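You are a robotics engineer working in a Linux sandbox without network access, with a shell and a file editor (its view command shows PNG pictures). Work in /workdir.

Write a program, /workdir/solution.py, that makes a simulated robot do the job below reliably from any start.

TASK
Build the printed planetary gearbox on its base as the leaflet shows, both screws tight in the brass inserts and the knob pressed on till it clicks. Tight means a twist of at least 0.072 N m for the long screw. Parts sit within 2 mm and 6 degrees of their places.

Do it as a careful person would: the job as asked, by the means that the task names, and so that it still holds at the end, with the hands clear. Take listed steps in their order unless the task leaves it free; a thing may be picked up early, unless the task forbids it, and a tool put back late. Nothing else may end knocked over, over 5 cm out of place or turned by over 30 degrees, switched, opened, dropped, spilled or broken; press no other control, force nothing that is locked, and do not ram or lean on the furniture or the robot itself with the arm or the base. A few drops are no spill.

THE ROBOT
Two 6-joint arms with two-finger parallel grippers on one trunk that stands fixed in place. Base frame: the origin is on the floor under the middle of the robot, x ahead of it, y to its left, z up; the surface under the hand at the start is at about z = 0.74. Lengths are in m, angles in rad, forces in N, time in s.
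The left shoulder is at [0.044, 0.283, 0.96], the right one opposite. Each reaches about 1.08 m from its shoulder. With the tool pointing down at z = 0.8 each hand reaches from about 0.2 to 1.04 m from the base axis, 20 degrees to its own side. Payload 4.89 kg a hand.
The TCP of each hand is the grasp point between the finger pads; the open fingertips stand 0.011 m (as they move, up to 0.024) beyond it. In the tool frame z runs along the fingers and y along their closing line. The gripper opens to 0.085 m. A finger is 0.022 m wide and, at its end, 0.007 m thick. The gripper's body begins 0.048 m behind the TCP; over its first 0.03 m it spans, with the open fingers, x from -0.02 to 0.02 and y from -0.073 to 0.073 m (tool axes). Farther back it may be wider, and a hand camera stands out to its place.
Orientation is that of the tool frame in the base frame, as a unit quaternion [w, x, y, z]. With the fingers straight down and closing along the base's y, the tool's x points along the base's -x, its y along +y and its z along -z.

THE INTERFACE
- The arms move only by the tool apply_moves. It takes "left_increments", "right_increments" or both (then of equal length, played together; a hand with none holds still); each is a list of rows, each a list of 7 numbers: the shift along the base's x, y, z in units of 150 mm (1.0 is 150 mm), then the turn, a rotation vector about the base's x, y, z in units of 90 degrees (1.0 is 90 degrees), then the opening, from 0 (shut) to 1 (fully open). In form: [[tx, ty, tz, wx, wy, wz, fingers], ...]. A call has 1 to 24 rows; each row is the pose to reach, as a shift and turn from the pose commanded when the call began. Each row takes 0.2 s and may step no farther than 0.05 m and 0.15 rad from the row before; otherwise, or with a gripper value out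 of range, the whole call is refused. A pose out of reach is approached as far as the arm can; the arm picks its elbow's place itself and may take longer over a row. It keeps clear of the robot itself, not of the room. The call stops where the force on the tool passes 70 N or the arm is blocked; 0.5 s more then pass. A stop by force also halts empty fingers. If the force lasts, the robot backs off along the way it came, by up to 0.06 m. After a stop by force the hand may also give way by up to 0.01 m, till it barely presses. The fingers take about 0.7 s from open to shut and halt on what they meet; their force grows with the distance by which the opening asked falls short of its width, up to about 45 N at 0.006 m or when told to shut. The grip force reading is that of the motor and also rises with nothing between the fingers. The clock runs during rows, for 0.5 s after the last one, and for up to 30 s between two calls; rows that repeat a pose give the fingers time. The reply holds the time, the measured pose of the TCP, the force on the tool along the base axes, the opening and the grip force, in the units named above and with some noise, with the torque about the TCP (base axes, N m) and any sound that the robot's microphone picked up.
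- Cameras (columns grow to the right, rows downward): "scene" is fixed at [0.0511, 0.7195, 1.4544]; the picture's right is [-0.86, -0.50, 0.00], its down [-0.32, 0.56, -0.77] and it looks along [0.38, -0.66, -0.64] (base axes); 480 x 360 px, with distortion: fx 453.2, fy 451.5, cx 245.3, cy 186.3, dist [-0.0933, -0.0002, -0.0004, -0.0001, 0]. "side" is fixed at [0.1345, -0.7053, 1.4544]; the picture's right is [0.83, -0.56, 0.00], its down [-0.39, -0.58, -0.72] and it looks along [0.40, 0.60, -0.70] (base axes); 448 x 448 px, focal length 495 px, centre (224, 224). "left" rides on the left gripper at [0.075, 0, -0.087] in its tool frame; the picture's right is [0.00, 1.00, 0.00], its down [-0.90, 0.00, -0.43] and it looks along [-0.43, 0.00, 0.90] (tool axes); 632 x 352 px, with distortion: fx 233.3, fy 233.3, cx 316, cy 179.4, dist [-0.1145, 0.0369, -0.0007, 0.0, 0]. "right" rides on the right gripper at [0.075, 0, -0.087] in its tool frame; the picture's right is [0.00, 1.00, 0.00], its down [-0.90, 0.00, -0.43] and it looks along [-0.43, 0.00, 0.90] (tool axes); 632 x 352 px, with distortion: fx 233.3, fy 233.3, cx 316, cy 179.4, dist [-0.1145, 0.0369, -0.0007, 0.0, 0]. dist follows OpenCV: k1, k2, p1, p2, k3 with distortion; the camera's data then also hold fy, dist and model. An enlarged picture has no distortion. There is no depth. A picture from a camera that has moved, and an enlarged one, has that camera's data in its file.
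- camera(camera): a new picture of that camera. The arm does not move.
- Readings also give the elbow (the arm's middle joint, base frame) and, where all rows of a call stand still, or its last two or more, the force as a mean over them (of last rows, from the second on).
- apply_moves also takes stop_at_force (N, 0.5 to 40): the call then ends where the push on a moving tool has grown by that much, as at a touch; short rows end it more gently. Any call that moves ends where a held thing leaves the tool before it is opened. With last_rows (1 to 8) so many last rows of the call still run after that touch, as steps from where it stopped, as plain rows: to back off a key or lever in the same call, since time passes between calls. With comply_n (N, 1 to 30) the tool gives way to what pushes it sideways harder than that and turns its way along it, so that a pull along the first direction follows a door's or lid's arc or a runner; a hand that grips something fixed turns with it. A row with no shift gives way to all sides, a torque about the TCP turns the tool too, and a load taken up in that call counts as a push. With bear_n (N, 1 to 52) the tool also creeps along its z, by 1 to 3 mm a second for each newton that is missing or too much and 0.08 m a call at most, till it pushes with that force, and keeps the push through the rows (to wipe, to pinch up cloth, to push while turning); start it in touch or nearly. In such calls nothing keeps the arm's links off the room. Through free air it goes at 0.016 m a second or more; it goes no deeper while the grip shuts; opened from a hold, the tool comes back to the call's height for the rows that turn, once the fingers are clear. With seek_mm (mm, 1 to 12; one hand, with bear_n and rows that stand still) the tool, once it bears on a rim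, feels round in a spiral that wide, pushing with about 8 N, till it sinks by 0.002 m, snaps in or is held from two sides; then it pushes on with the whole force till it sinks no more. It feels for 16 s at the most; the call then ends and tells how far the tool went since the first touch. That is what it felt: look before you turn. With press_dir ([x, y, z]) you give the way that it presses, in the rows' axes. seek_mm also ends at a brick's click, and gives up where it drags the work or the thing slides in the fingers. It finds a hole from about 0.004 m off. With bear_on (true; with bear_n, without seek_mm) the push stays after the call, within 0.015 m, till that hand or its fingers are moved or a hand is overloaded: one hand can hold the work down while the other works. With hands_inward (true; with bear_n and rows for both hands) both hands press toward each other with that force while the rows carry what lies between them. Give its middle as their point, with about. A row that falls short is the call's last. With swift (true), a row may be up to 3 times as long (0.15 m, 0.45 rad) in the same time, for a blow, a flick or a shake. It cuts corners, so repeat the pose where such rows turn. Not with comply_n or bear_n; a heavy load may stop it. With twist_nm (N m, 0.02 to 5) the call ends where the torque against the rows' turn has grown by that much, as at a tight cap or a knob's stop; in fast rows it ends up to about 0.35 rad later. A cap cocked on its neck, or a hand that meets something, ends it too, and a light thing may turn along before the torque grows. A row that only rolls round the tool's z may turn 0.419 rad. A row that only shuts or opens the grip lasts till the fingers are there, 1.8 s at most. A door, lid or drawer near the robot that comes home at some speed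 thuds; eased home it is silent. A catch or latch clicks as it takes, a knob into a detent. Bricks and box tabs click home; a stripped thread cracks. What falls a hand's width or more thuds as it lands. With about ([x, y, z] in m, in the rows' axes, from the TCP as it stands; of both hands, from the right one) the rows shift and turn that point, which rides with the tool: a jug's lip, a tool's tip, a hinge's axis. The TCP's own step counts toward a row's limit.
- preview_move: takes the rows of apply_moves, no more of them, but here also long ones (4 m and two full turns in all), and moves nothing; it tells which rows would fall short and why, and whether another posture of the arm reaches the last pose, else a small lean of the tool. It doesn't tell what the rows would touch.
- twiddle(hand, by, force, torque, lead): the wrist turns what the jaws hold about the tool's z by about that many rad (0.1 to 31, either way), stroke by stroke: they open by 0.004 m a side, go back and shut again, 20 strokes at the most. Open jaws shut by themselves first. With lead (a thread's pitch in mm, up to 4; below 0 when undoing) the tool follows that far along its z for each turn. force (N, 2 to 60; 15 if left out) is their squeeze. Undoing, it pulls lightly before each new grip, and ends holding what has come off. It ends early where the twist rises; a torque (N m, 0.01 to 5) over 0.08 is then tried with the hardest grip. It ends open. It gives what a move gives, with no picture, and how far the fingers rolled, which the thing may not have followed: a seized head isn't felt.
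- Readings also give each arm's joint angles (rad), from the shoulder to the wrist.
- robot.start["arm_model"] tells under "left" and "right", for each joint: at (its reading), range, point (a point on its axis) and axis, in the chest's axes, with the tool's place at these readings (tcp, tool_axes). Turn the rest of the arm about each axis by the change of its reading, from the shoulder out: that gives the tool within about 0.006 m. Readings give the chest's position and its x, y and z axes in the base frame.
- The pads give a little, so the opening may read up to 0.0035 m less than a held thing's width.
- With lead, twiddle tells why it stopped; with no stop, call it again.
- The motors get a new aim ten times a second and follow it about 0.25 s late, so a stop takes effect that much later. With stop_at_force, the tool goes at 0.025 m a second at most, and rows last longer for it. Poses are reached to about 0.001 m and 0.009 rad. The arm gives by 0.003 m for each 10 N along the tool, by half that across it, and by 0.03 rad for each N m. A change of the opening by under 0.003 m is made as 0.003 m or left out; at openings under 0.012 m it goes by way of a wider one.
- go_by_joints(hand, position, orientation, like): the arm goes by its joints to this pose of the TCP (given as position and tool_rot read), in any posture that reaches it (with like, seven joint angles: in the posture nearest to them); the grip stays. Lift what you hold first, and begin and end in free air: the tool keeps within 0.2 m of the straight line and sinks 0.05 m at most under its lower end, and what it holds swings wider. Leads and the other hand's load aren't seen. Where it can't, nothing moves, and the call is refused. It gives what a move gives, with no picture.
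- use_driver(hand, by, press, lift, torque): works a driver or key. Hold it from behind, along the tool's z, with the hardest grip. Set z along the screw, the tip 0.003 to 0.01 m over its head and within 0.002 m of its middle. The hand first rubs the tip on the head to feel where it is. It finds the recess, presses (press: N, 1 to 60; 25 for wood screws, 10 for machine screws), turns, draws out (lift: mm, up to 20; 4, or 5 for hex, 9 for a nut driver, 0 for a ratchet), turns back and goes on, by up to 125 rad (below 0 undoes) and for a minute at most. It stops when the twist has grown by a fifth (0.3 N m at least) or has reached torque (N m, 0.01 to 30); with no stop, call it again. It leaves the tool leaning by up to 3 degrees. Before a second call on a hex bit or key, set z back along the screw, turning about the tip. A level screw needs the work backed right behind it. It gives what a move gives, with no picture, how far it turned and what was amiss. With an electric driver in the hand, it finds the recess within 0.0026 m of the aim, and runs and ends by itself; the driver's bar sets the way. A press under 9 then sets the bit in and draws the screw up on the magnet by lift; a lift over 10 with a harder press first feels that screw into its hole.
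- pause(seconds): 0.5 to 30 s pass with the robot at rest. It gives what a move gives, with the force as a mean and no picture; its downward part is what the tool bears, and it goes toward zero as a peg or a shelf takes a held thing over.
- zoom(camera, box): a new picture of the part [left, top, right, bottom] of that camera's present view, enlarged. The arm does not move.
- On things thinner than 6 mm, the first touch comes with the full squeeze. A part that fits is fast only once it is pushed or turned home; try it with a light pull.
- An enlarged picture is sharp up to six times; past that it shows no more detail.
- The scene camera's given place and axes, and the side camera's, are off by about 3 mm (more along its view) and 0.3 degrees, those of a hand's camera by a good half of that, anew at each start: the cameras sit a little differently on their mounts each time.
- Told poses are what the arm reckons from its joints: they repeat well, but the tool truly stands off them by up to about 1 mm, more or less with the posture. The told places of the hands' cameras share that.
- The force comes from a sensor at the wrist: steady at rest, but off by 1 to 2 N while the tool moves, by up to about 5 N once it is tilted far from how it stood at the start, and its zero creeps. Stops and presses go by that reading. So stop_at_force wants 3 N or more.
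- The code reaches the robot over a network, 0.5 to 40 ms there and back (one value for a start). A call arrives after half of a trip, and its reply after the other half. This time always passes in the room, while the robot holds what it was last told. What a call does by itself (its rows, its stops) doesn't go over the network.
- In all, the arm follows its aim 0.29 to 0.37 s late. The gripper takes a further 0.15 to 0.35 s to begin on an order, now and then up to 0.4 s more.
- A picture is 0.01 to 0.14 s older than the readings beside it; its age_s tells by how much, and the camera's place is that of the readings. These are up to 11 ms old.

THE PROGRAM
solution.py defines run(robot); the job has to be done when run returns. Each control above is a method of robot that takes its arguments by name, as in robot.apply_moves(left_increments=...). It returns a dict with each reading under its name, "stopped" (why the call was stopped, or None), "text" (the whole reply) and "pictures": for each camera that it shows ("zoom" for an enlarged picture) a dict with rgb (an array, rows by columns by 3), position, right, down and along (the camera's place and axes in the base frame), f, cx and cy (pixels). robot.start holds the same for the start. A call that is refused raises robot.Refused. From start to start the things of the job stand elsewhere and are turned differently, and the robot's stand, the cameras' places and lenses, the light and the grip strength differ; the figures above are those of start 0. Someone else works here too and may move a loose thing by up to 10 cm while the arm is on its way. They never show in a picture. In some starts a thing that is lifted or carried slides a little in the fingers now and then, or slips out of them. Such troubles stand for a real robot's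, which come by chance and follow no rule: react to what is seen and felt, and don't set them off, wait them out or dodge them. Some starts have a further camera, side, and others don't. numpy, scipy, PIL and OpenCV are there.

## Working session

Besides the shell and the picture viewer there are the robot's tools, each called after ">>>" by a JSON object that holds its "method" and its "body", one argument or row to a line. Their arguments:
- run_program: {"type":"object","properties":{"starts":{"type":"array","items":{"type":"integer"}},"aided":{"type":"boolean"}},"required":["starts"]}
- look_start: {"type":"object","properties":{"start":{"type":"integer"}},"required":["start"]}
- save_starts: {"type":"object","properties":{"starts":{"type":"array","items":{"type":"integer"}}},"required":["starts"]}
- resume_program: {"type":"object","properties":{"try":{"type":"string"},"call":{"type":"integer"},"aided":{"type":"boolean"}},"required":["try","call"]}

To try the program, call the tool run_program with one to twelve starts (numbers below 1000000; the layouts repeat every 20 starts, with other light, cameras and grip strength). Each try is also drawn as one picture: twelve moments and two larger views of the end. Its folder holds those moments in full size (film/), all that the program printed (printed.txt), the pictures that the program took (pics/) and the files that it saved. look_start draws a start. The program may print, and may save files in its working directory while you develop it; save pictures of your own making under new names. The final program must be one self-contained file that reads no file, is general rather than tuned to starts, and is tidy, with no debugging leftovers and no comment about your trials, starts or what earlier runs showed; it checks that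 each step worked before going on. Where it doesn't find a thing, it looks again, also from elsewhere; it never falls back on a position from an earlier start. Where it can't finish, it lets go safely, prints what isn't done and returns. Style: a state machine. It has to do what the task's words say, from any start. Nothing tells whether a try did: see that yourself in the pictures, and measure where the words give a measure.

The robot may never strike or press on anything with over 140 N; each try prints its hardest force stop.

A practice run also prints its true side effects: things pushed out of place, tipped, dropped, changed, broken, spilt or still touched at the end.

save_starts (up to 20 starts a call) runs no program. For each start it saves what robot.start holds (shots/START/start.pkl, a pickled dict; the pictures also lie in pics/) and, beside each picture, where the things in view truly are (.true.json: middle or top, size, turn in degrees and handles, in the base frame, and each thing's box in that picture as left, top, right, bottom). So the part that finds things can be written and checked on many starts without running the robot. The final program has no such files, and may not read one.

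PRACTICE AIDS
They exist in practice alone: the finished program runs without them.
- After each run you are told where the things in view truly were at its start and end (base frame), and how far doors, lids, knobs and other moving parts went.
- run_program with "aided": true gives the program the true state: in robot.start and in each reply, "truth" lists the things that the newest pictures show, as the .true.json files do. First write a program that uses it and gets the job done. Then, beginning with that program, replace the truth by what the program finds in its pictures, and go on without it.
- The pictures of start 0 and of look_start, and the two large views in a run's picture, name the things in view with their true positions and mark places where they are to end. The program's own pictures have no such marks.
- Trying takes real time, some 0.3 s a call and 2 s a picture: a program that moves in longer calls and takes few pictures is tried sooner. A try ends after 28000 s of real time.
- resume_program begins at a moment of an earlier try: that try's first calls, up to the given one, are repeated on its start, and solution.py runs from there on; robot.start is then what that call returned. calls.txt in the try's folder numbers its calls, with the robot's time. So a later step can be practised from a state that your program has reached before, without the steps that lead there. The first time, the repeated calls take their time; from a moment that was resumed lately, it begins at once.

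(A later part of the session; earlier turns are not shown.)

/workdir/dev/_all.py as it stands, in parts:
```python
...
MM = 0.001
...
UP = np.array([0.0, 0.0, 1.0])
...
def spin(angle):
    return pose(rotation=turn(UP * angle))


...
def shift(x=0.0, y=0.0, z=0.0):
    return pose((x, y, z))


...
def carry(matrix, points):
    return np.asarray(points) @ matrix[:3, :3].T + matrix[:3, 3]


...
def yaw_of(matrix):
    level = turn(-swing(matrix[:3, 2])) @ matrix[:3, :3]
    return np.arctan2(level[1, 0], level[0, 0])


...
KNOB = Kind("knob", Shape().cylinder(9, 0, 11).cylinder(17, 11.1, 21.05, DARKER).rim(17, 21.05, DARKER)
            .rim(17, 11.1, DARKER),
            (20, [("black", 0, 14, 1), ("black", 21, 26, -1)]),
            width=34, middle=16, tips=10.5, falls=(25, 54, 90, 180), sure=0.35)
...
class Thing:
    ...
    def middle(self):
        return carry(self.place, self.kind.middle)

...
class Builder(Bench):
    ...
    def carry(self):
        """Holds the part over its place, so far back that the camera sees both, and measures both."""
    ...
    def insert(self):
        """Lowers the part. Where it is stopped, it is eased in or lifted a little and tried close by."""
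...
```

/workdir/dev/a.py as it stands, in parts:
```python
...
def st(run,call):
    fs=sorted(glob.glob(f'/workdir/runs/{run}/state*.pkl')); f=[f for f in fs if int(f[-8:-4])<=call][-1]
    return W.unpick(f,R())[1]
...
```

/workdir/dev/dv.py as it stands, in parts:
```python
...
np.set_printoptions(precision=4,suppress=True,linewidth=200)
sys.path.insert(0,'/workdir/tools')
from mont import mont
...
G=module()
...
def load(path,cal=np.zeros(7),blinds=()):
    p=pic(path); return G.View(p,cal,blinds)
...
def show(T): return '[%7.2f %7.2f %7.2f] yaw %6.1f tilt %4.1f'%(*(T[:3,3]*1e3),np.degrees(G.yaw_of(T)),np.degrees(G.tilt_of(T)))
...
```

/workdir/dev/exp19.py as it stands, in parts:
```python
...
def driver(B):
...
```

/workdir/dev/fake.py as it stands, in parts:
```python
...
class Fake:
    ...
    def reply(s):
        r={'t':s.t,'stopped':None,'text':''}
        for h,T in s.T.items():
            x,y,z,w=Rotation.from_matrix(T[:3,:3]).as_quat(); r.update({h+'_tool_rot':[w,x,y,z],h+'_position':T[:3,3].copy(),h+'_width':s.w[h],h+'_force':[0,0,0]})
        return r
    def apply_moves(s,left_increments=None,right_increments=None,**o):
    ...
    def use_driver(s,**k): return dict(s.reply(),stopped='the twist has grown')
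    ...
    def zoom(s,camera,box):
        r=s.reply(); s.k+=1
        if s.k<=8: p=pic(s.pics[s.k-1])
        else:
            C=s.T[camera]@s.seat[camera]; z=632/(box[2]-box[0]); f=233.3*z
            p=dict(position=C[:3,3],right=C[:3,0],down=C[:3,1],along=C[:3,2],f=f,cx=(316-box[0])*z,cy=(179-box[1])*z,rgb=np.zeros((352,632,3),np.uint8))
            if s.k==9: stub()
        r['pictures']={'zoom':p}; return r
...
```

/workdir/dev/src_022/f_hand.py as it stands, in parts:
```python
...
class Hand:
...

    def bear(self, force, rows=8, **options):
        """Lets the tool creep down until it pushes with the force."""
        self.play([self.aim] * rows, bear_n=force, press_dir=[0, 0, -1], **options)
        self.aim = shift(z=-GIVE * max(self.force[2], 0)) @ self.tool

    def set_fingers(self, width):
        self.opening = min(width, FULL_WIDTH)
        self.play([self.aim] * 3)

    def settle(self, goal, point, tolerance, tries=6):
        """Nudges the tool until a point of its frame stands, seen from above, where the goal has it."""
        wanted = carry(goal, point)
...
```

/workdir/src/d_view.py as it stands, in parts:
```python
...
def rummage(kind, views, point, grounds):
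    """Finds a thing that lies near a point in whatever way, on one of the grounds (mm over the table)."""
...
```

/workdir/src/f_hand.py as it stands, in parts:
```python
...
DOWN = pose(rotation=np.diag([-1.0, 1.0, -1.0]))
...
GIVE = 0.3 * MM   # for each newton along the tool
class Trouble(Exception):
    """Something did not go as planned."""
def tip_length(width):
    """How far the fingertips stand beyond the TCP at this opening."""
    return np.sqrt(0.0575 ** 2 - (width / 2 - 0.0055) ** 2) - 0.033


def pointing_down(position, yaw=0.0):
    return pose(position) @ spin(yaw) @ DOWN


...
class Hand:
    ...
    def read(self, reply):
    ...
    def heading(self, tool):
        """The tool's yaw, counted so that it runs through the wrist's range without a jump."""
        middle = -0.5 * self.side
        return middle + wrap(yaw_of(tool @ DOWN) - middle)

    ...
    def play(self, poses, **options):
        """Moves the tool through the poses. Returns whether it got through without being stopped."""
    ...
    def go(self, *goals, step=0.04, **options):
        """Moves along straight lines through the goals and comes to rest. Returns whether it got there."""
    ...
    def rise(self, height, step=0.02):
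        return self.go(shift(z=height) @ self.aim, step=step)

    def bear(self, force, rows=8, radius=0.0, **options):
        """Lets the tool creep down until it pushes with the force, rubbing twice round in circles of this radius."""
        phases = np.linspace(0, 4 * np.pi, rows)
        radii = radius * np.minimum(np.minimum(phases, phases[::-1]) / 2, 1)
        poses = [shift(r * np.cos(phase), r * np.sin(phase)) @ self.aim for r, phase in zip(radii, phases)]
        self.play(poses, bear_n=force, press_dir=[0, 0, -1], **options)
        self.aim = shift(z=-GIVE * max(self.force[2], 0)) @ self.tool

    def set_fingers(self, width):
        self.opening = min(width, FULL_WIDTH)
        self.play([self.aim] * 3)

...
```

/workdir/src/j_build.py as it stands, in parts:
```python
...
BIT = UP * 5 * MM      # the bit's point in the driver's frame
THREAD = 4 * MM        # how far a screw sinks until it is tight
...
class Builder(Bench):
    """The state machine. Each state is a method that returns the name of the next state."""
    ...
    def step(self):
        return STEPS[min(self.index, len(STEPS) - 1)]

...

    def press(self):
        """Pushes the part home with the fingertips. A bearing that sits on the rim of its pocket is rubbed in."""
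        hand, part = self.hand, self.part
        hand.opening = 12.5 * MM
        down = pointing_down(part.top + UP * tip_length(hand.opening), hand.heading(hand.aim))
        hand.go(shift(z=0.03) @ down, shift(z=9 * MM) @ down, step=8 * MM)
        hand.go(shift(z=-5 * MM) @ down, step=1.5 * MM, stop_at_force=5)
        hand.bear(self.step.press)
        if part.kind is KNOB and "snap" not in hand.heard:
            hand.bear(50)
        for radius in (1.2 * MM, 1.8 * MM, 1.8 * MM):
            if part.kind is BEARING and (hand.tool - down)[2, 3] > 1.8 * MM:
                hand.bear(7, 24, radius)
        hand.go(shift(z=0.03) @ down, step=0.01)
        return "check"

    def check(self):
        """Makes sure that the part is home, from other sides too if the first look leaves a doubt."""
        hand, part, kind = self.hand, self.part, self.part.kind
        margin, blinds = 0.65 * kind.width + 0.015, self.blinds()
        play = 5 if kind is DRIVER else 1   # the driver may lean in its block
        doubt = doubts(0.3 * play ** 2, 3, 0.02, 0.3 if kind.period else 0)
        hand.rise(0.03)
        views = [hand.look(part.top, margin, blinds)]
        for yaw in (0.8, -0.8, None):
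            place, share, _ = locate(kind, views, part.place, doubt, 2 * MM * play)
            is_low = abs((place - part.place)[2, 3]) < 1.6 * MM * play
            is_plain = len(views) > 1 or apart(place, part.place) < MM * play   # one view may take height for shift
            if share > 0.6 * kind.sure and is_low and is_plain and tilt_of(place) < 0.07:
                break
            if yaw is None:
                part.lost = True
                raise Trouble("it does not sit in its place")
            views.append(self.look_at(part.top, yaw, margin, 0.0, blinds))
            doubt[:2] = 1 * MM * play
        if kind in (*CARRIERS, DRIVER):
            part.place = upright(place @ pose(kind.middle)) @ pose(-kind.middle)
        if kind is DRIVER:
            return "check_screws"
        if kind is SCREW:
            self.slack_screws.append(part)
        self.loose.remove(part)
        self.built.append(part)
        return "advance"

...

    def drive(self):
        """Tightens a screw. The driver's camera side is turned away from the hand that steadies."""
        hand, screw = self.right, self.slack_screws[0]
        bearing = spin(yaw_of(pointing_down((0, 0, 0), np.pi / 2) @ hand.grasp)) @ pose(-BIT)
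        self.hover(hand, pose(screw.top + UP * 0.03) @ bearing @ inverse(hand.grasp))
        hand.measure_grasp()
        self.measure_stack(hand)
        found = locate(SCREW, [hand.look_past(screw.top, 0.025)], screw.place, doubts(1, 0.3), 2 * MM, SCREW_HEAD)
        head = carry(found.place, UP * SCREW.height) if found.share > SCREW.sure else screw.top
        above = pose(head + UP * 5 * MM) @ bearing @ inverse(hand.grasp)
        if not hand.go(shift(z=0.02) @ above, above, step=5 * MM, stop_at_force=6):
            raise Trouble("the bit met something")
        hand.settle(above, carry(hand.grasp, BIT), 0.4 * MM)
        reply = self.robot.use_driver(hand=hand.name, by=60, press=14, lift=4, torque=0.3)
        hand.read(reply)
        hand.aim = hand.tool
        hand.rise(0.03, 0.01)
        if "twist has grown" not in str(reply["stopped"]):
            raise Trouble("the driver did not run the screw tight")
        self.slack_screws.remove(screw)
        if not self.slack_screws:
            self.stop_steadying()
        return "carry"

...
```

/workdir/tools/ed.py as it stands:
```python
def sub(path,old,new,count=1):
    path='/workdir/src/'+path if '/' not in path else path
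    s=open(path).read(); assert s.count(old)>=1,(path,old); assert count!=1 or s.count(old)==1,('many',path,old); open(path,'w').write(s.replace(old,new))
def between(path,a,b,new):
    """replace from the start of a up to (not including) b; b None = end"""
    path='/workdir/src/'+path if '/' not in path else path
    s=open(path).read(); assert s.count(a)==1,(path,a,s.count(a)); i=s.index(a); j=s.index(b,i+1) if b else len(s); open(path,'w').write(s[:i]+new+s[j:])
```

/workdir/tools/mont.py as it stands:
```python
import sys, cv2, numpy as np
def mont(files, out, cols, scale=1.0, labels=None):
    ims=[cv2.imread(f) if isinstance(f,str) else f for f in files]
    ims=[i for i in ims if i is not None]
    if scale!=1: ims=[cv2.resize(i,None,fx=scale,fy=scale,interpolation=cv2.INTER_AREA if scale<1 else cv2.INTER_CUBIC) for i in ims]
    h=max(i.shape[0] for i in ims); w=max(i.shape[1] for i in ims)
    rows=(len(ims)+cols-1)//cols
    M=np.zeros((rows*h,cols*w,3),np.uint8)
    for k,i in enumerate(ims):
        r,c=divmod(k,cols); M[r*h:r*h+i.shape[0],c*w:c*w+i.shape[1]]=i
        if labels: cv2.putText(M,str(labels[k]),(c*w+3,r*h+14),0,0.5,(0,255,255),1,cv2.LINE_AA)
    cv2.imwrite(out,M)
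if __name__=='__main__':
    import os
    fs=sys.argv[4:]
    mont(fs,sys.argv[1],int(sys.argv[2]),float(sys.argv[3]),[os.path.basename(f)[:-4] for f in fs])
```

```bash
cd /workdir; head -5 runs/031_start112/calls.txt; grep -c . runs/031_start112/calls.txt; ls runs/031_start112/pics | head -20; python3 - <<'EOF'
import sys; sys.path.insert(0,'/workdir/dev')
from dv import *
fs=sorted(glob.glob('/workdir/runs/031_start112/pics/*zoom.png'))
zs=[int(l.split()[0]) for l in open('/workdir/runs/031_start112/calls.txt') if 'zoom' in l]
print(len(fs),len(zs),zs[-40:])
d=dict(zip(zs[::-1],fs[::-1]))
cs=[387,389,391,413,433,435]
mont([cv2.resize(cv2.imread(d[c])[26:326,166:466],None,fx=1.5,fy=1.5,interpolation=cv2.INTER_CUBIC) for c in cs],'/workdir/v/a.jpg',3,1,cs)
EOF
```

```text
1 1.5 s apply_moves
2 7.0 s apply_moves
3 8.3 s apply_moves
4 9.8 s apply_moves
5 9.8 s zoom
545
430_zoom.json
430_zoom.png
432_zoom.json
432_zoom.png
434_zoom.json
434_zoom.png
441_zoom.json
441_zoom.png
443_zoom.json
443_zoom.png
445_zoom.json
445_zoom.png
447_zoom.json
447_zoom.png
449_zoom.json
449_zoom.png
454_zoom.json
454_zoom.png
456_zoom.json
456_zoom.png
46 161 [403, 405, 410, 412, 413, 433, 435, 437, 439, 446, 448, 449, 461, 463, 465, 470, 472, 473, 481, 484, 486, 492, 493, 497, 502, 503, 504, 505, 509, 514, 517, 519, 521, 522, 523, 524, 531, 536, 539, 541]
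```

View /workdir/v/a.jpg

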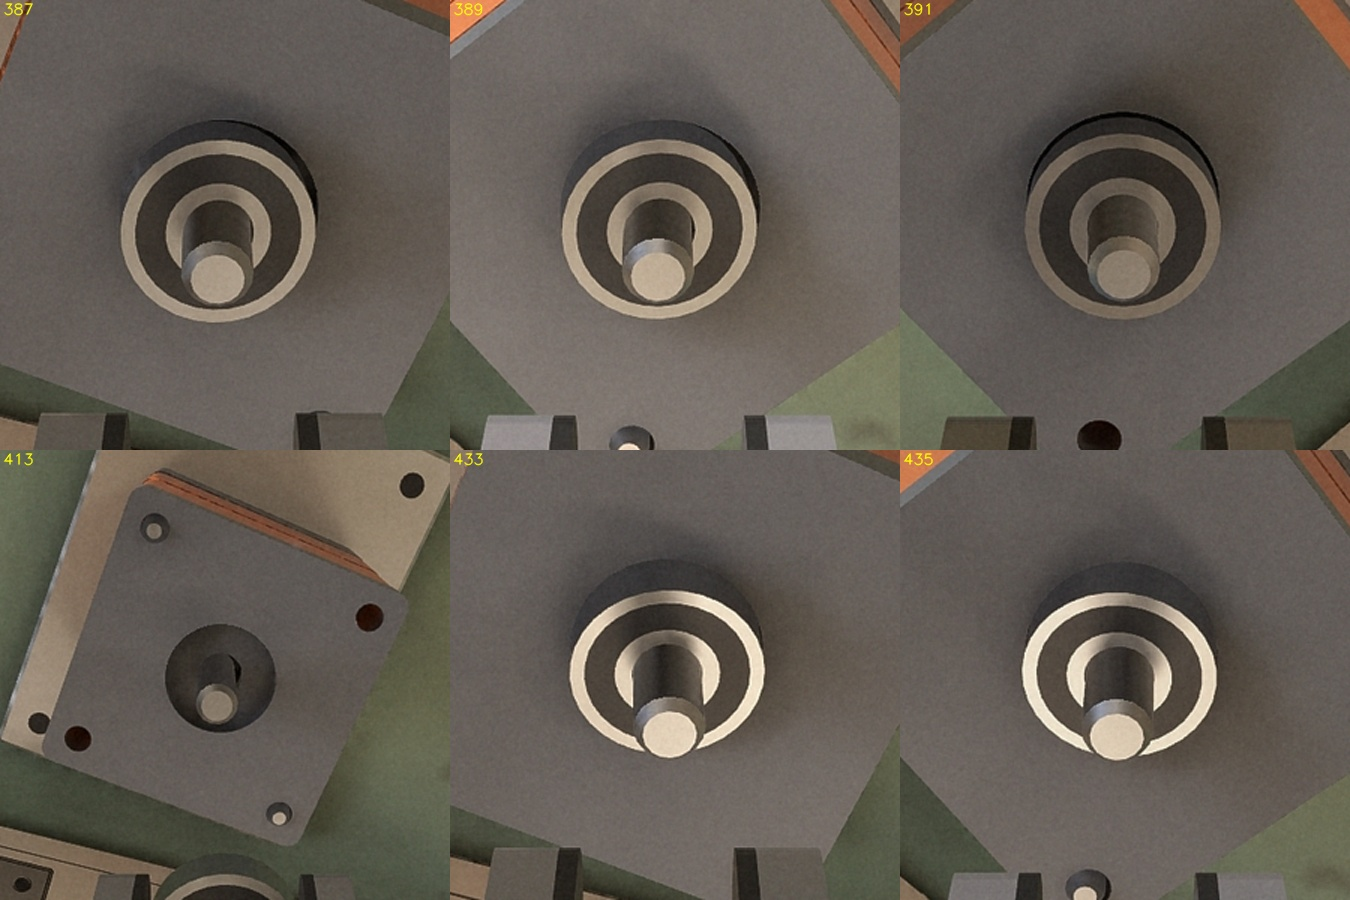

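```bash
cd /workdir; cat > /tmp/t.py <<'EOF'
import sys; sys.path.insert(0,'/workdir/dev')
from a import *
fs=sorted(glob.glob('/workdir/runs/031_start112/pics/*zoom.png'))
zs=[int(l.split()[0]) for l in open('/workdir/runs/031_start112/calls.txt') if 'zoom' in l]
d=dict(zip(zs[::-1],fs[::-1]))
B=st('031_start112',431)
for cs in ([387,389,391],[433,435]):
    vs=[load(d[c],B.right.mount) for c in cs]
    f=G.rummage(G.BEARING,vs,np.array([0.555,-0.147,0.826]),[82,84]); print(cs,show(f.place),f.share,G.carry(f.place,G.UP*0.0035)*1e3,f.place[:3,2])
cs=[449,465,473,504]
mont([cv2.imread(d[c]) for c in cs],'/workdir/v/a.jpg',2,1,cs)
EOF
python3 /tmp/t.py; for f in runs/029*/log.txt runs/030*/log.txt; do awk -v f=$f '/^== insert \[the bearing/ {p=1; printf "%s %s: ", substr(f,6,12), $6} p && /STOP|bear</ {split($0,a,"]"); n=split(a[1],b," "); printf "%s%s ", ($1 ~ /^bear/ ? "b" : ""), b[n]} /^== release/ && p {printf "| "} /^== check/ && p {p=0; print ""}' $f; done | sort -k2,2 -s
```

```text
[387, 389, 391] [ 555.84 -147.71  825.37] yaw -157.1 tilt  4.9 0.8722089926952613 [ 555.6206 -147.5026  828.8565] [-0.0631  0.0586  0.9963]
[433, 435] [ 555.30 -147.18  822.62] yaw   29.4 tilt  8.8 0.7397479059703816 [ 555.7823 -146.9356  826.0795] [0.1373 0.0687 0.9881]
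029_start100 the: 793.98 | 797.28 b797.28 
029_start100 the: 852.52 b851.42 851.42 851.72 b851.02 850.82 | 857.22 b857.02 
029_start101 the: 794.34 | 797.44 b797.44 
029_start101 the: 849.28 | 852.58 b852.38 
029_start102 the: 794.49 | 796.89 b796.89 
029_start102 the: 870.74 b864.44 850.14 | 853.54 b853.44 
029_start103 the: 796.14 b794.74 794.74 | 800.94 b800.34 
029_start103 the: 852.01 b850.21 850.31 | 853.41 b853.31 
029_start104 the: 794.60 | 797.80 b797.70 
029_start104 the: 851.16 b849.46 849.56 | 852.86 b852.76 
029_start105 the: 794.58 | 797.08 b796.98 
029_start105 the: 852.42 b851.02 850.92 | 857.22 b856.92 
029_start105 the: 849.78 | 853.18 b853.08 
029_start106 the: 795.97 b794.87 794.37 | 800.57 b797.37 
029_start106 the: 850.80 b849.10 849.20 | 856.40 b856.30 
029_start107 the: 794.82 | 797.82 b797.72 
029_start107 the: 850.83 b850.73 850.83 851.53 b850.73 850.73 | 857.23 b853.83 
030_start108 the: 794.36 | 797.76 b797.76 
030_start108 the: 852.11 b850.51 850.61 | 853.81 b853.71 
030_start109 the: 794.73 b794.73 794.73 794.73 | 800.83 b797.93 
030_start109 the: 853.21 b852.21 851.91 852.41 b851.21 851.51 | 857.81 b857.01 
030_start109 the: 850.86 | 853.86 b853.76 
030_start110 the: 795.91 b795.21 795.21 795.21 | 798.41 b798.31 
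030_start110 the: 851.30 | 854.60 b854.50 
030_start111 the: 794.38 | 797.28 b797.18 
030_start111 the: 849.67 | 852.67 b852.47 
030_start112 the: 794.49 | 797.99 b797.89 
030_start112 the: 851.96 b850.66 850.36 | 856.36 b856.16 
030_start113 the: 795.32 b795.22 795.32 795.42 b795.32 795.52 795.82 b795.62 795.62 795.42 | 798.52 b798.52 
030_start113 the: 851.79 b851.09 850.09 | 853.19 b853.09 
030_start114 the: 796.12 b794.22 794.42 | 800.72 b797.32 
030_start114 the: 852.41 b850.51 850.21 | 857.51 b857.41 
030_start114 the: 853.14 b851.74 851.24 | 857.44 b857.34 
030_start114 the: 852.70 b851.10 850.90 | 857.20 b857.10 
030_start115 the: 794.39 | 797.49 b797.39 
030_start115 the: 851.66 b849.86 849.86 | 853.26 b853.16 
```

View /workdir/v/a.jpg

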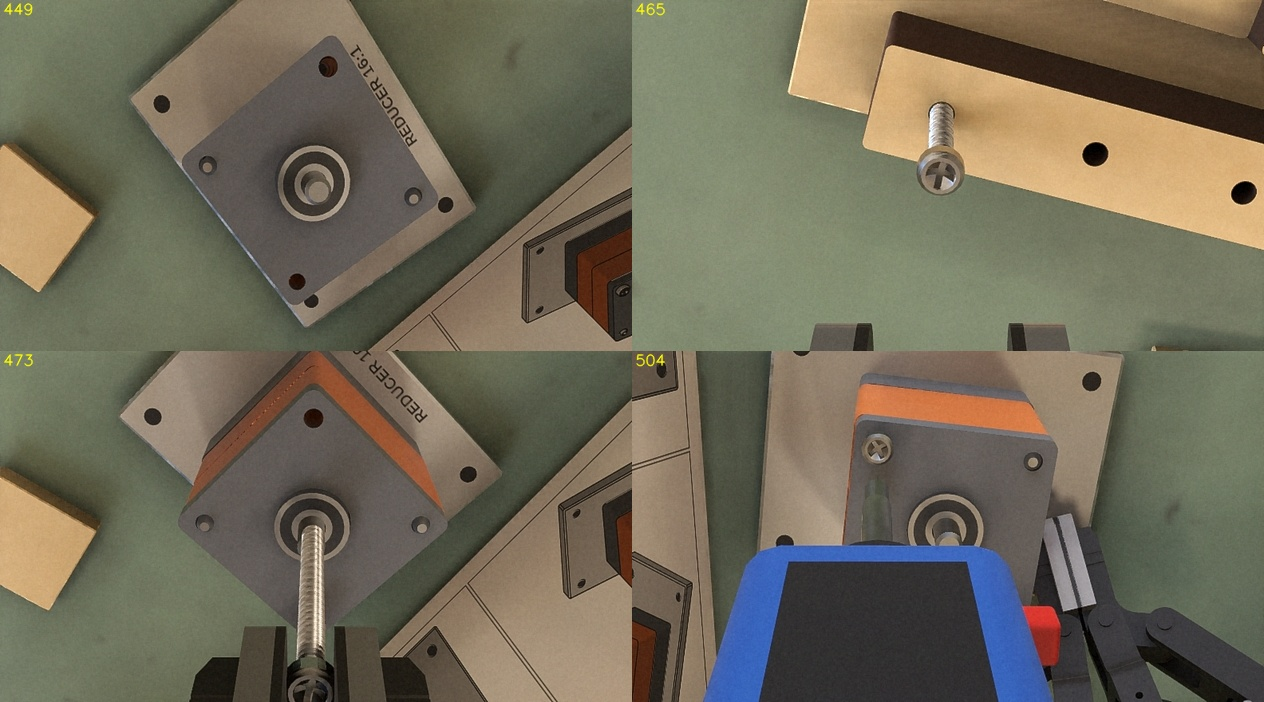

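```bash
cd /workdir; cat > /tmp/e.py <<'EOF'
import sys; sys.path.insert(0,'/workdir/tools')
from ed import *
between('f_hand.py','    def bear(self','    def set_fingers','''    def bear(self, force, rows=8, **options):
        """Lets the tool creep down until it pushes with the force."""
        self.play([self.aim] * rows, bear_n=force, press_dir=[0, 0, -1], **options)
        self.aim = shift(z=-GIVE * max(self.force[2], 0)) @ self.tool

    def stir(self, radius):
        """Takes the tool twice round in a small level circle and back to its middle."""
        circle = [shift(radius * np.cos(angle), radius * np.sin(angle)) for angle in np.linspace(0, 4 * np.pi, 21)]
        self.play([offset @ self.aim for offset in circle] + [self.aim] * 3)

''')
between('j_build.py','    def press(self):','    def check(self):','''    def press(self):
        """Pushes the part home with the fingertips. A bearing that rests on its pocket's rim is stirred by its shaft."""
        hand, part = self.hand, self.part
        hand.opening = 12.5 * MM
        down = pointing_down(part.top + UP * tip_length(hand.opening), hand.heading(hand.aim))
        hand.go(shift(z=0.03) @ down, shift(z=9 * MM) @ down, step=8 * MM)
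        for radius in (1.5 * MM, 2.2 * MM, None):
            hand.go(shift(z=-5 * MM) @ down, step=1.5 * MM, stop_at_force=5)
            hand.bear(self.step.press)
            if part.kind is KNOB and "snap" not in hand.heard:
                hand.bear(50)
            if part.kind is KNOB or radius is None or (hand.tool - down)[2, 3] < 1.4 * MM:
                break
            hand.go(shift(z=6.5 * MM) @ down, step=4 * MM)
            if self.built:
                hand.set_fingers(0)
                hand.stir(radius)
                hand.set_fingers(12.5 * MM)
        hand.go(shift(z=0.03) @ down, step=0.01)
        return "check"

''')
sub('j_build.py','''        reply = self.robot.use_driver(hand=hand.name, by=60, press=14, lift=4, torque=0.3)
        hand.read(reply)
        hand.aim = hand.tool
        hand.rise(0.03, 0.01)
        if "twist has grown" not in str(reply["stopped"]):
            raise Trouble("the driver did not run the screw tight")
''','''        is_tight = self.run_screw(head)
        hand.rise(0.03, 0.01)
        if not is_tight:
            raise Trouble("the driver did not run the screw tight")
''')
sub('j_build.py','''    def drive(self):''','''    def run_screw(self, head):
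        """Sets the bit in the recess and pushes, which starts the driver. Returns whether its clutch has clicked."""
        hand = self.right
        hand.go(shift(z=-0.015) @ hand.aim, step=1.5 * MM, stop_at_force=4)
        hand.bear(6)
        hand.heard = ""
        if carry(hand.held, BIT)[2] > head[2] - 1.2 * MM:   # it stands on the head, so the recess must be felt for
            hand.go(shift(z=5 * MM) @ hand.tool)
            hand.read(self.robot.use_driver(hand=hand.name, by=60, press=14, lift=4, torque=0.3))
            hand.aim = hand.tool
            return "click" in hand.heard
        for force in (13, 14, 14, 14, 16, 18):
            hand.bear(force)
            if "click" in hand.heard:
                return carry(hand.held, BIT)[2] < head[2] - THREAD
        return False

    def drive(self):''')
EOF
python3 /tmp/e.py; tools/snap.sh 032; cat > dev/exp32.py <<'EOF'
import sys, os, time; sys.path.insert(0,'/workdir/dev')
from dv import G, np, show
from gearbox import *
import wrap as W
def tq(B,tag):
    h=B.right; v=[]
    for _ in range(2):
        r=B.robot.apply_moves(right_increments=[[0,0,0,0,0,0,0]]*3); h.read(r); v.append(r['right_torque'])
    print('   >>',tag,'yaw %.2f'%np.degrees(yaw_of(h.tool@DOWN)),'bit',np.round(carry(h.held,BIT)*1e3,2),'F',np.round(h.force,1),'T',np.round(v,3).tolist(),h.heard); h.heard=''
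def main(robot):
    run_screw=G.Builder.run_screw
    def new(B,head):
        h=B.right
        if len(B.slack_screws)==1: tq(B,'free')
        ok=run_screw(B,head); print('   >> tight',ok,np.round(carry(h.held,BIT)*1e3,2),head*1e3)
        if len(B.slack_screws)==1:
            tq(B,'after click'); h.bear(9); tq(B,'eased')
            for k in range(7):
                h.play([h.aim@spin(0.03)]*2); h.aim=h.aim; tq(B,'rolled %d'%k)
            h.rise(0.03,0.01); tq(B,'free'); raise KeyboardInterrupt
        return ok
    G.Builder.run_screw=new
    W.main(robot,resume='/workdir/runs/030_start112/state0378.pkl')
EOF
cat > solution.py <<'EOF'
import sys, os; sys.path.insert(0,'/workdir/dev'); os.environ['SRC']='/workdir/dev/snap/032'
import exp32
def run(robot): exp32.main(robot)
EOF
cd /tmp && SRC=/workdir/dev/snap/032 python3 -c "
import sys; sys.path.insert(0,'/workdir/dev'); import exp32; print('ok')"
```

```text
ok
```

>>> {"method": "resume_program", "body": {
  "try": "030_start112",
  "call": 378
}}

```text
start 112: the program ran to its end; ended at 944 s after 138 calls; force stops 0; side effects: gear base is still touched; gear tools power is still touched; picture: runs/032_start112/film.png
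truly, at the start (base frame, m): gearbox base middle [0.554, -0.147, 0.755], turned 174.0 degrees; planet gear middle [0.281, -0.034, 0.746], turned 97.0 degrees; planet gear middle [0.53, -0.013, 0.746], turned -114.0 degrees; planet gear middle [0.357, -0.108, 0.746], turned -176.0 degrees; planet gear middle [0.267, -0.147, 0.746], turned 32.0 degrees; planet gear middle [0.344, -0.201, 0.746], turned -101.0 degrees; planet gear middle [0.494, 0.203, 0.746], turned -38.0 degrees; ball bearing middle [0.352, 0.007, 0.756], turned -90.0 degrees; ball bearing middle [0.408, 0.007, 0.756], turned -90.0 degrees; output carrier middle [0.403, -0.448, 0.757], turned 155.0 degrees; middle carrier middle [0.423, -0.112, 0.756], turned -87.0 degrees; sun gear middle [0.28, -0.422, 0.761], turned -141.0 degrees; dowel pin middle [0.41, -0.25, 0.785], turned -90.0 degrees; dowel pin middle [0.41, -0.285, 0.785], turned -90.0 degrees; ring gear middle [0.495, 0.084, 0.752], turned 43.0 degrees; ring gear middle [0.602, 0.18, 0.752], turned -77.0 degrees
truly, at the end (base frame, m): gearbox base middle [0.557, -0.146, 0.755], turned 172.0 degrees; ball bearing middle [0.557, -0.146, 0.825], turned -101.0 degrees; sun gear middle [0.557, -0.146, 0.823], turned -142.0 degrees; dowel pin middle [0.582, -0.127, 0.789], turned -87.0 degrees; ring gear middle [0.557, -0.146, 0.806], turned -8.0 degrees; ring gear middle [0.557, -0.146, 0.782], turned -98.0 degrees; gearbox cover middle [0.557, -0.146, 0.822], turned -98.0 degrees; long screw middle [0.576, -0.171, 0.797], turned -66.0 degrees; long screw middle [0.537, -0.121, 0.797], turned -86.0 degrees; input knob middle [0.28, -0.283, 0.751], turned 109.0 degrees; electric cross screwdriver middle [0.536, -0.12, 1.007], turned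 -102.0 degrees; way bar (green end pushed in: it drives in; red: o middle [0.531, -0.119, 0.956], slid to 0.005 (shut -0.005, open 0.005); electric cross screwdriver shaft middle [0.537, -0.12, 0.903], turned to -4220.8 degrees (shut 0.0, open 360.0); cover rest middle [0.491, -0.253, 0.745], turned -84.0 degrees; leaflet middle [0.733, -0.084, 0.873], turned -90.0 degrees; gear board middle [0.38, 0.07, 0.748], turned -90.0 degrees
truly, parts that move: way bar (green end pushed in: it drives in; red: o slides from -5 (shut) to 5 (open) mm: 5 at the start, 5 to 5 on the way, 5 at the end; electric cross screwdriver shaft turns from 0 (shut) to 360 (open) degrees: -0 at the start, -4221.1 to -0 on the way, -4220.8 at the end
END index 18 calls 516 real 1586 cpu 7 mem 234
```

```bash
cd /workdir; awk '/== choose \[screw 1/ {p=1} /== steady/ {p=0} !p' runs/032_start112/log.txt | cut -c1-190
```

```text
/workdir/runs/032_start112
== press [the bearing in the cover] call 378 t=0 real 1 cpu 1
      go<press             #379 r [ 553.77 -147.64  862.86] yaw   16.3 tilt  0.1 err  -0.6  -0.0   0.4 F  -0.4  -0.2   0.7 w 12.7 
      go<press             #380 r [ 553.67 -147.64  856.36] yaw   16.3 tilt  0.1 err  -0.7  -0.0   7.9 F  -0.6  -0.2   1.0 w 12.7 STOP
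      bear<press           #381 r [ 553.87 -147.84  856.16] yaw   16.2 tilt  0.3 err  -0.5  -0.2  -0.2 F  -3.5  -1.1  13.3 w 13.3 
      go<press             #382 r [ 554.77 -147.64  857.16] yaw   16.4 tilt  0.4 err   0.4  -0.0  -2.8 F  -0.9   0.2   0.1 w 12.7 
      set_fingers<press    #383 r [ 554.77 -147.64  857.26] yaw   16.4 tilt  0.4 err   0.0   0.0   0.1 F  -0.9   0.3   0.2 w 7.7 
      stir<press           #384 r [ 555.27 -147.44  857.06] yaw   16.4 tilt  0.4 err   0.5   0.2  -0.1 F   0.1  -0.2   0.5 w 7.7 
      set_fingers<press    #385 r [ 555.27 -147.44  857.16] yaw   16.4 tilt  0.4 err   0.5   0.2   0.0 F   0.1  -0.1   0.5 w 12.1 
      go<press             #386 r [ 554.27 -147.44  852.46] yaw   16.4 tilt  0.4 err  -0.1   0.2   4.0 F  -0.2   0.4   1.0 w 12.1 STOP
      bear<press           #387 r [ 554.27 -147.44  852.36] yaw   16.6 tilt  0.2 err  -0.4   0.2  -0.1 F  -3.8  -0.6  13.4 w 12.1 
      go<press             #388 r [ 554.47 -147.44  881.46] yaw   16.4 tilt  0.4 err   0.1   0.2  -2.0 F  -0.8   0.3   0.2 w 12.1 
== check [the bearing in the cover] call 388 t=730 real 366 cpu 1
      go<rise              #389 r [ 554.07 -147.54  911.06] yaw   16.4 tilt  0.4 err  -0.4  -0.1  -0.4 F  -0.5   0.3   0.3 w 12.1 
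    check          #390 [ 556.05 -147.97  822.03] yaw   91.2 tilt  0.2 share 0.93  moved  1.67 -0.35  0.03
    check          #392 [ 555.89 -147.86  822.27] yaw   91.2 tilt  0.1 share 0.95  moved  1.51 -0.24  0.27
== steady [the screws tightened and the driver back in its block] call 453 t=844 real 610 cpu 5
    measure_stack  #457 [ 558.06 -146.08  740.00] yaw  172.4 tilt  0.0 share 0.66  moved  1.97  1.80  0.00
      go<steady            #458 l [ 510.18 -107.20  784.64] yaw  -75.2 tilt 43.0 err  -0.3   0.4  -0.6 F  -2.1   1.1  -0.4 w 0.0 
      go<steady            #459 l [ 510.58 -107.20  775.04] yaw  -75.3 tilt 43.1 err   0.1   0.4   4.8 F  -2.0   0.5   0.6 w 0.0 STOP
      bear<steady          #460 l [ 510.38 -106.90  774.84] yaw  -75.4 tilt 43.9 err  -0.1   0.7  -0.2 F  -4.4   2.3  19.3 w 0.0 
== drive [the screws tightened and the driver back in its block] call 460 t=864 real 680 cpu 6
    grasp          #463 [ 577.78 -171.40  859.88] yaw   89.9 tilt  0.3 share 0.55  in tool  0.02  0.02 -0.01 
    measure_stack  #464 [ 556.99 -145.72  740.00] yaw  172.6 tilt  0.0 share 0.79  moved -1.07  0.36 -0.00
    drive          #465 [ 575.81 -171.17  768.99] yaw -149.9 tilt  0.0 share 0.60  moved -0.60 -0.24 -0.01
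      go<drive             #466 r [ 576.07 -170.62 1033.85] yaw   89.6 tilt  0.3 err   0.4  -0.2   0.2 F   0.4  -0.0  -2.7 w 41.8 
      settle<drive         #467 r [ 575.17 -171.02 1033.85] yaw   89.6 tilt  0.3 err   0.2  -0.2   0.3 F  -0.0   0.0  -2.8 w 41.8 
      go<run_screw         #468 r [ 574.47 -171.32 1026.95] yaw   89.6 tilt  0.4 err  -0.5  -0.5   8.4 F   0.4  -0.2  -2.5 w 41.8 STOP
      bear<run_screw       #469 r [ 574.37 -171.22 1026.65] yaw   89.7 tilt  0.5 err  -0.6  -0.4  -0.3 F  -0.3  -0.1   2.3 w 41.8 
      bear<run_screw       #470 r [ 574.67 -170.92 1024.55] yaw   89.7 tilt  0.3 err   0.3   0.3  -1.4 F  -0.8   0.0   8.1 w 41.8 
      bear<run_screw       #471 r [ 575.57 -171.02 1021.35] yaw   89.8 tilt  0.3 err   0.9  -0.1  -0.8 F  -1.0  -0.7   8.9 w 41.8 
      #472 apply_moves: heard: click
      bear<run_screw       #472 r [ 575.27 -170.82 1021.25] yaw   89.8 tilt  0.5 err  -0.3   0.2   2.6 F   0.0   0.3  10.4 w 41.8 
   >> tight True [ 576.61 -170.82  826.58] [ 575.8076 -171.1682  833.9919]
      go<rise              #473 r [ 574.87 -171.42 1044.75] yaw   89.4 tilt  0.4 err  -0.4  -0.6  -3.4 F  -0.7  -0.4  -3.7 w 41.8 
== carry [the screws tightened and the driver back in its block] call 473 t=886 real 1046 cpu 7
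== drive [the screws tightened and the driver back in its block] call 473 t=886 real 1046 cpu 7
    grasp          #476 [ 537.41 -121.42  859.79] yaw   90.4 tilt  0.3 share 0.71  in tool -0.01 -0.05 -0.12 
    measure_stack  #477 [ 557.31 -146.12  740.00] yaw  172.5 tilt  0.0 share 0.61  moved  0.33 -0.40 -0.00
    drive          #478 [ 537.21 -120.83  769.00] yaw -157.5 tilt  0.0 share 0.59  moved -0.76  0.04 -0.00
      go<drive             #479 r [ 537.15 -119.81 1034.34] yaw   90.2 tilt  0.7 err   0.1   0.3   0.8 F  -0.7  -0.1  -2.9 w 41.8 
      settle<drive         #480 r [ 535.75 -119.91 1033.54] yaw   90.2 tilt  0.7 err  -0.2   0.4   0.5 F  -0.1  -0.5  -3.2 w 41.8 
   >> free yaw 90.16 bit [ 537.34 -120.68  838.99] F [-0.1 -0.5 -3.2] T [[0.06, -0.02, -0.01], [0.09, -0.05, -0.01]] click
      go<run_screw         #483 r [ 535.75 -120.01 1026.04] yaw   90.2 tilt  0.7 err  -0.2   0.3   8.0 F  -0.1   0.1  -2.9 w 41.8 STOP
      bear<run_screw       #484 r [ 535.95 -120.11 1025.64] yaw   90.2 tilt  0.7 err  -0.0   0.2  -0.4 F  -0.8   0.2   2.6 w 41.8 
      bear<run_screw       #485 r [ 535.65 -120.01 1023.64] yaw   90.2 tilt  0.7 err  -0.3   0.1  -1.2 F  -1.1  -0.2   7.9 w 41.8 
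      bear<run_screw       #486 r [ 536.25 -119.51 1021.54] yaw   90.9 tilt  0.7 err   0.6   0.5   0.3 F  -1.0  -0.2   9.3 w 41.8 
      #487 apply_moves: heard: click
      bear<run_screw       #487 r [ 536.05 -120.01 1021.54] yaw   90.8 tilt  0.6 err  -0.2  -0.5   2.8 F  -0.8   0.1  10.8 w 41.8 
   >> tight True [ 537.36 -120.5   826.99] [ 537.2075 -120.8268  833.9967]
   >> after click yaw 90.65 bit [ 537.36 -120.5   826.99] F [-1.   0.  10.6] T [[0.0, 0.08, 0.25], [0.07, 0.08, 0.24]] click
      bear                 #490 r [ 535.75 -119.81 1021.54] yaw   90.6 tilt  0.7 err  -0.3   0.2   3.2 F  -0.5  -0.1   6.8 w 41.8 
   >> eased yaw 90.65 bit [ 537.34 -120.57  826.99] F [-0.4 -0.   6.2] T [[0.01, -0.03, 0.22], [-0.02, -0.01, 0.22]] 
                           #493 r [ 535.95 -120.01 1021.54] yaw   89.7 tilt  0.6 err   0.2  -0.2   2.0 F   0.2  -0.3   3.8 w 41.8 
   >> rolled 0 yaw 89.03 bit [ 537.34 -120.59  826.99] F [-0.3  0.1  3.9] T [[-0.05, -0.07, 0.36], [-0.08, -0.05, 0.28]] 
                           #496 r [ 535.95 -119.91 1021.54] yaw   88.1 tilt  0.7 err   0.2  -0.1   2.0 F   0.3   0.8   4.0 w 41.8 
   >> rolled 1 yaw 87.41 bit [ 537.37 -120.83  826.99] F [-0.4  0.5  3.8] T [[0.04, 0.0, 0.36], [0.06, 0.01, 0.28]] 
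                           #499 r [ 535.75 -120.01 1021.54] yaw   86.5 tilt  0.7 err   0.0  -0.2   2.0 F   0.3  -0.2   3.8 w 41.8 
   >> rolled 2 yaw 85.87 bit [ 537.62 -120.56  826.99] F [ 0.1 -0.2  3.9] T [[0.0, 0.0, 0.37], [0.0, -0.03, 0.28]] 
                           #502 r [ 535.55 -119.81 1021.54] yaw   84.6 tilt  0.8 err  -0.2   0.0   2.0 F   0.7   0.0   3.7 w 41.8 
   >> rolled 3 yaw 83.68 bit [ 537.32 -120.59  826.79] F [ 0.4 -0.   3.8] T [[0.0, -0.03, 0.41], [0.0, 0.01, 0.3]] 
                           #505 r [ 536.55 -119.71 1021.54] yaw   82.9 tilt  0.6 err   0.8   0.1   2.0 F   0.7  -0.2   3.5 w 41.8 
   >> rolled 4 yaw 82.13 bit [ 537.53 -120.63  826.99] F [0.1 0.  3.3] T [[-0.03, 0.03, 0.38], [-0.05, 0.01, 0.29]] 
                           #508 r [ 536.05 -119.71 1021.44] yaw   81.3 tilt  0.7 err   0.3   0.1   1.9 F   0.4  -0.3   3.5 w 41.8 
   >> rolled 5 yaw 80.59 bit [ 537.62 -120.59  826.89] F [0.2 0.  3.3] T [[-0.03, 0.02, 0.39], [-0.01, 0.04, 0.3]] 
                           #511 r [ 535.65 -120.51 1021.54] yaw   79.6 tilt  0.7 err  -0.1  -0.7   2.0 F   0.0  -0.3   3.9 w 41.8 
   >> rolled 6 yaw 78.72 bit [ 537.58 -120.82  826.99] F [ 0.2 -0.4  3.9] T [[-0.12, -0.07, 0.42], [-0.1, -0.07, 0.3]] 
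      go<rise              #514 r [ 535.95 -120.11 1048.54] yaw   78.1 tilt  0.5 err   0.2  -0.3  -1.0 F  -0.8   0.4  -2.9 w 41.8 
   >> free yaw 78.07 bit [ 537.33 -120.17  853.88] F [-0.7  0.6 -3.1] T [[-0.08, -0.12, -0.03], [-0.11, -0.1, -0.03]] 
stopped as asked
END index 18 calls 516 real 1586 cpu 7 mem 234 
```

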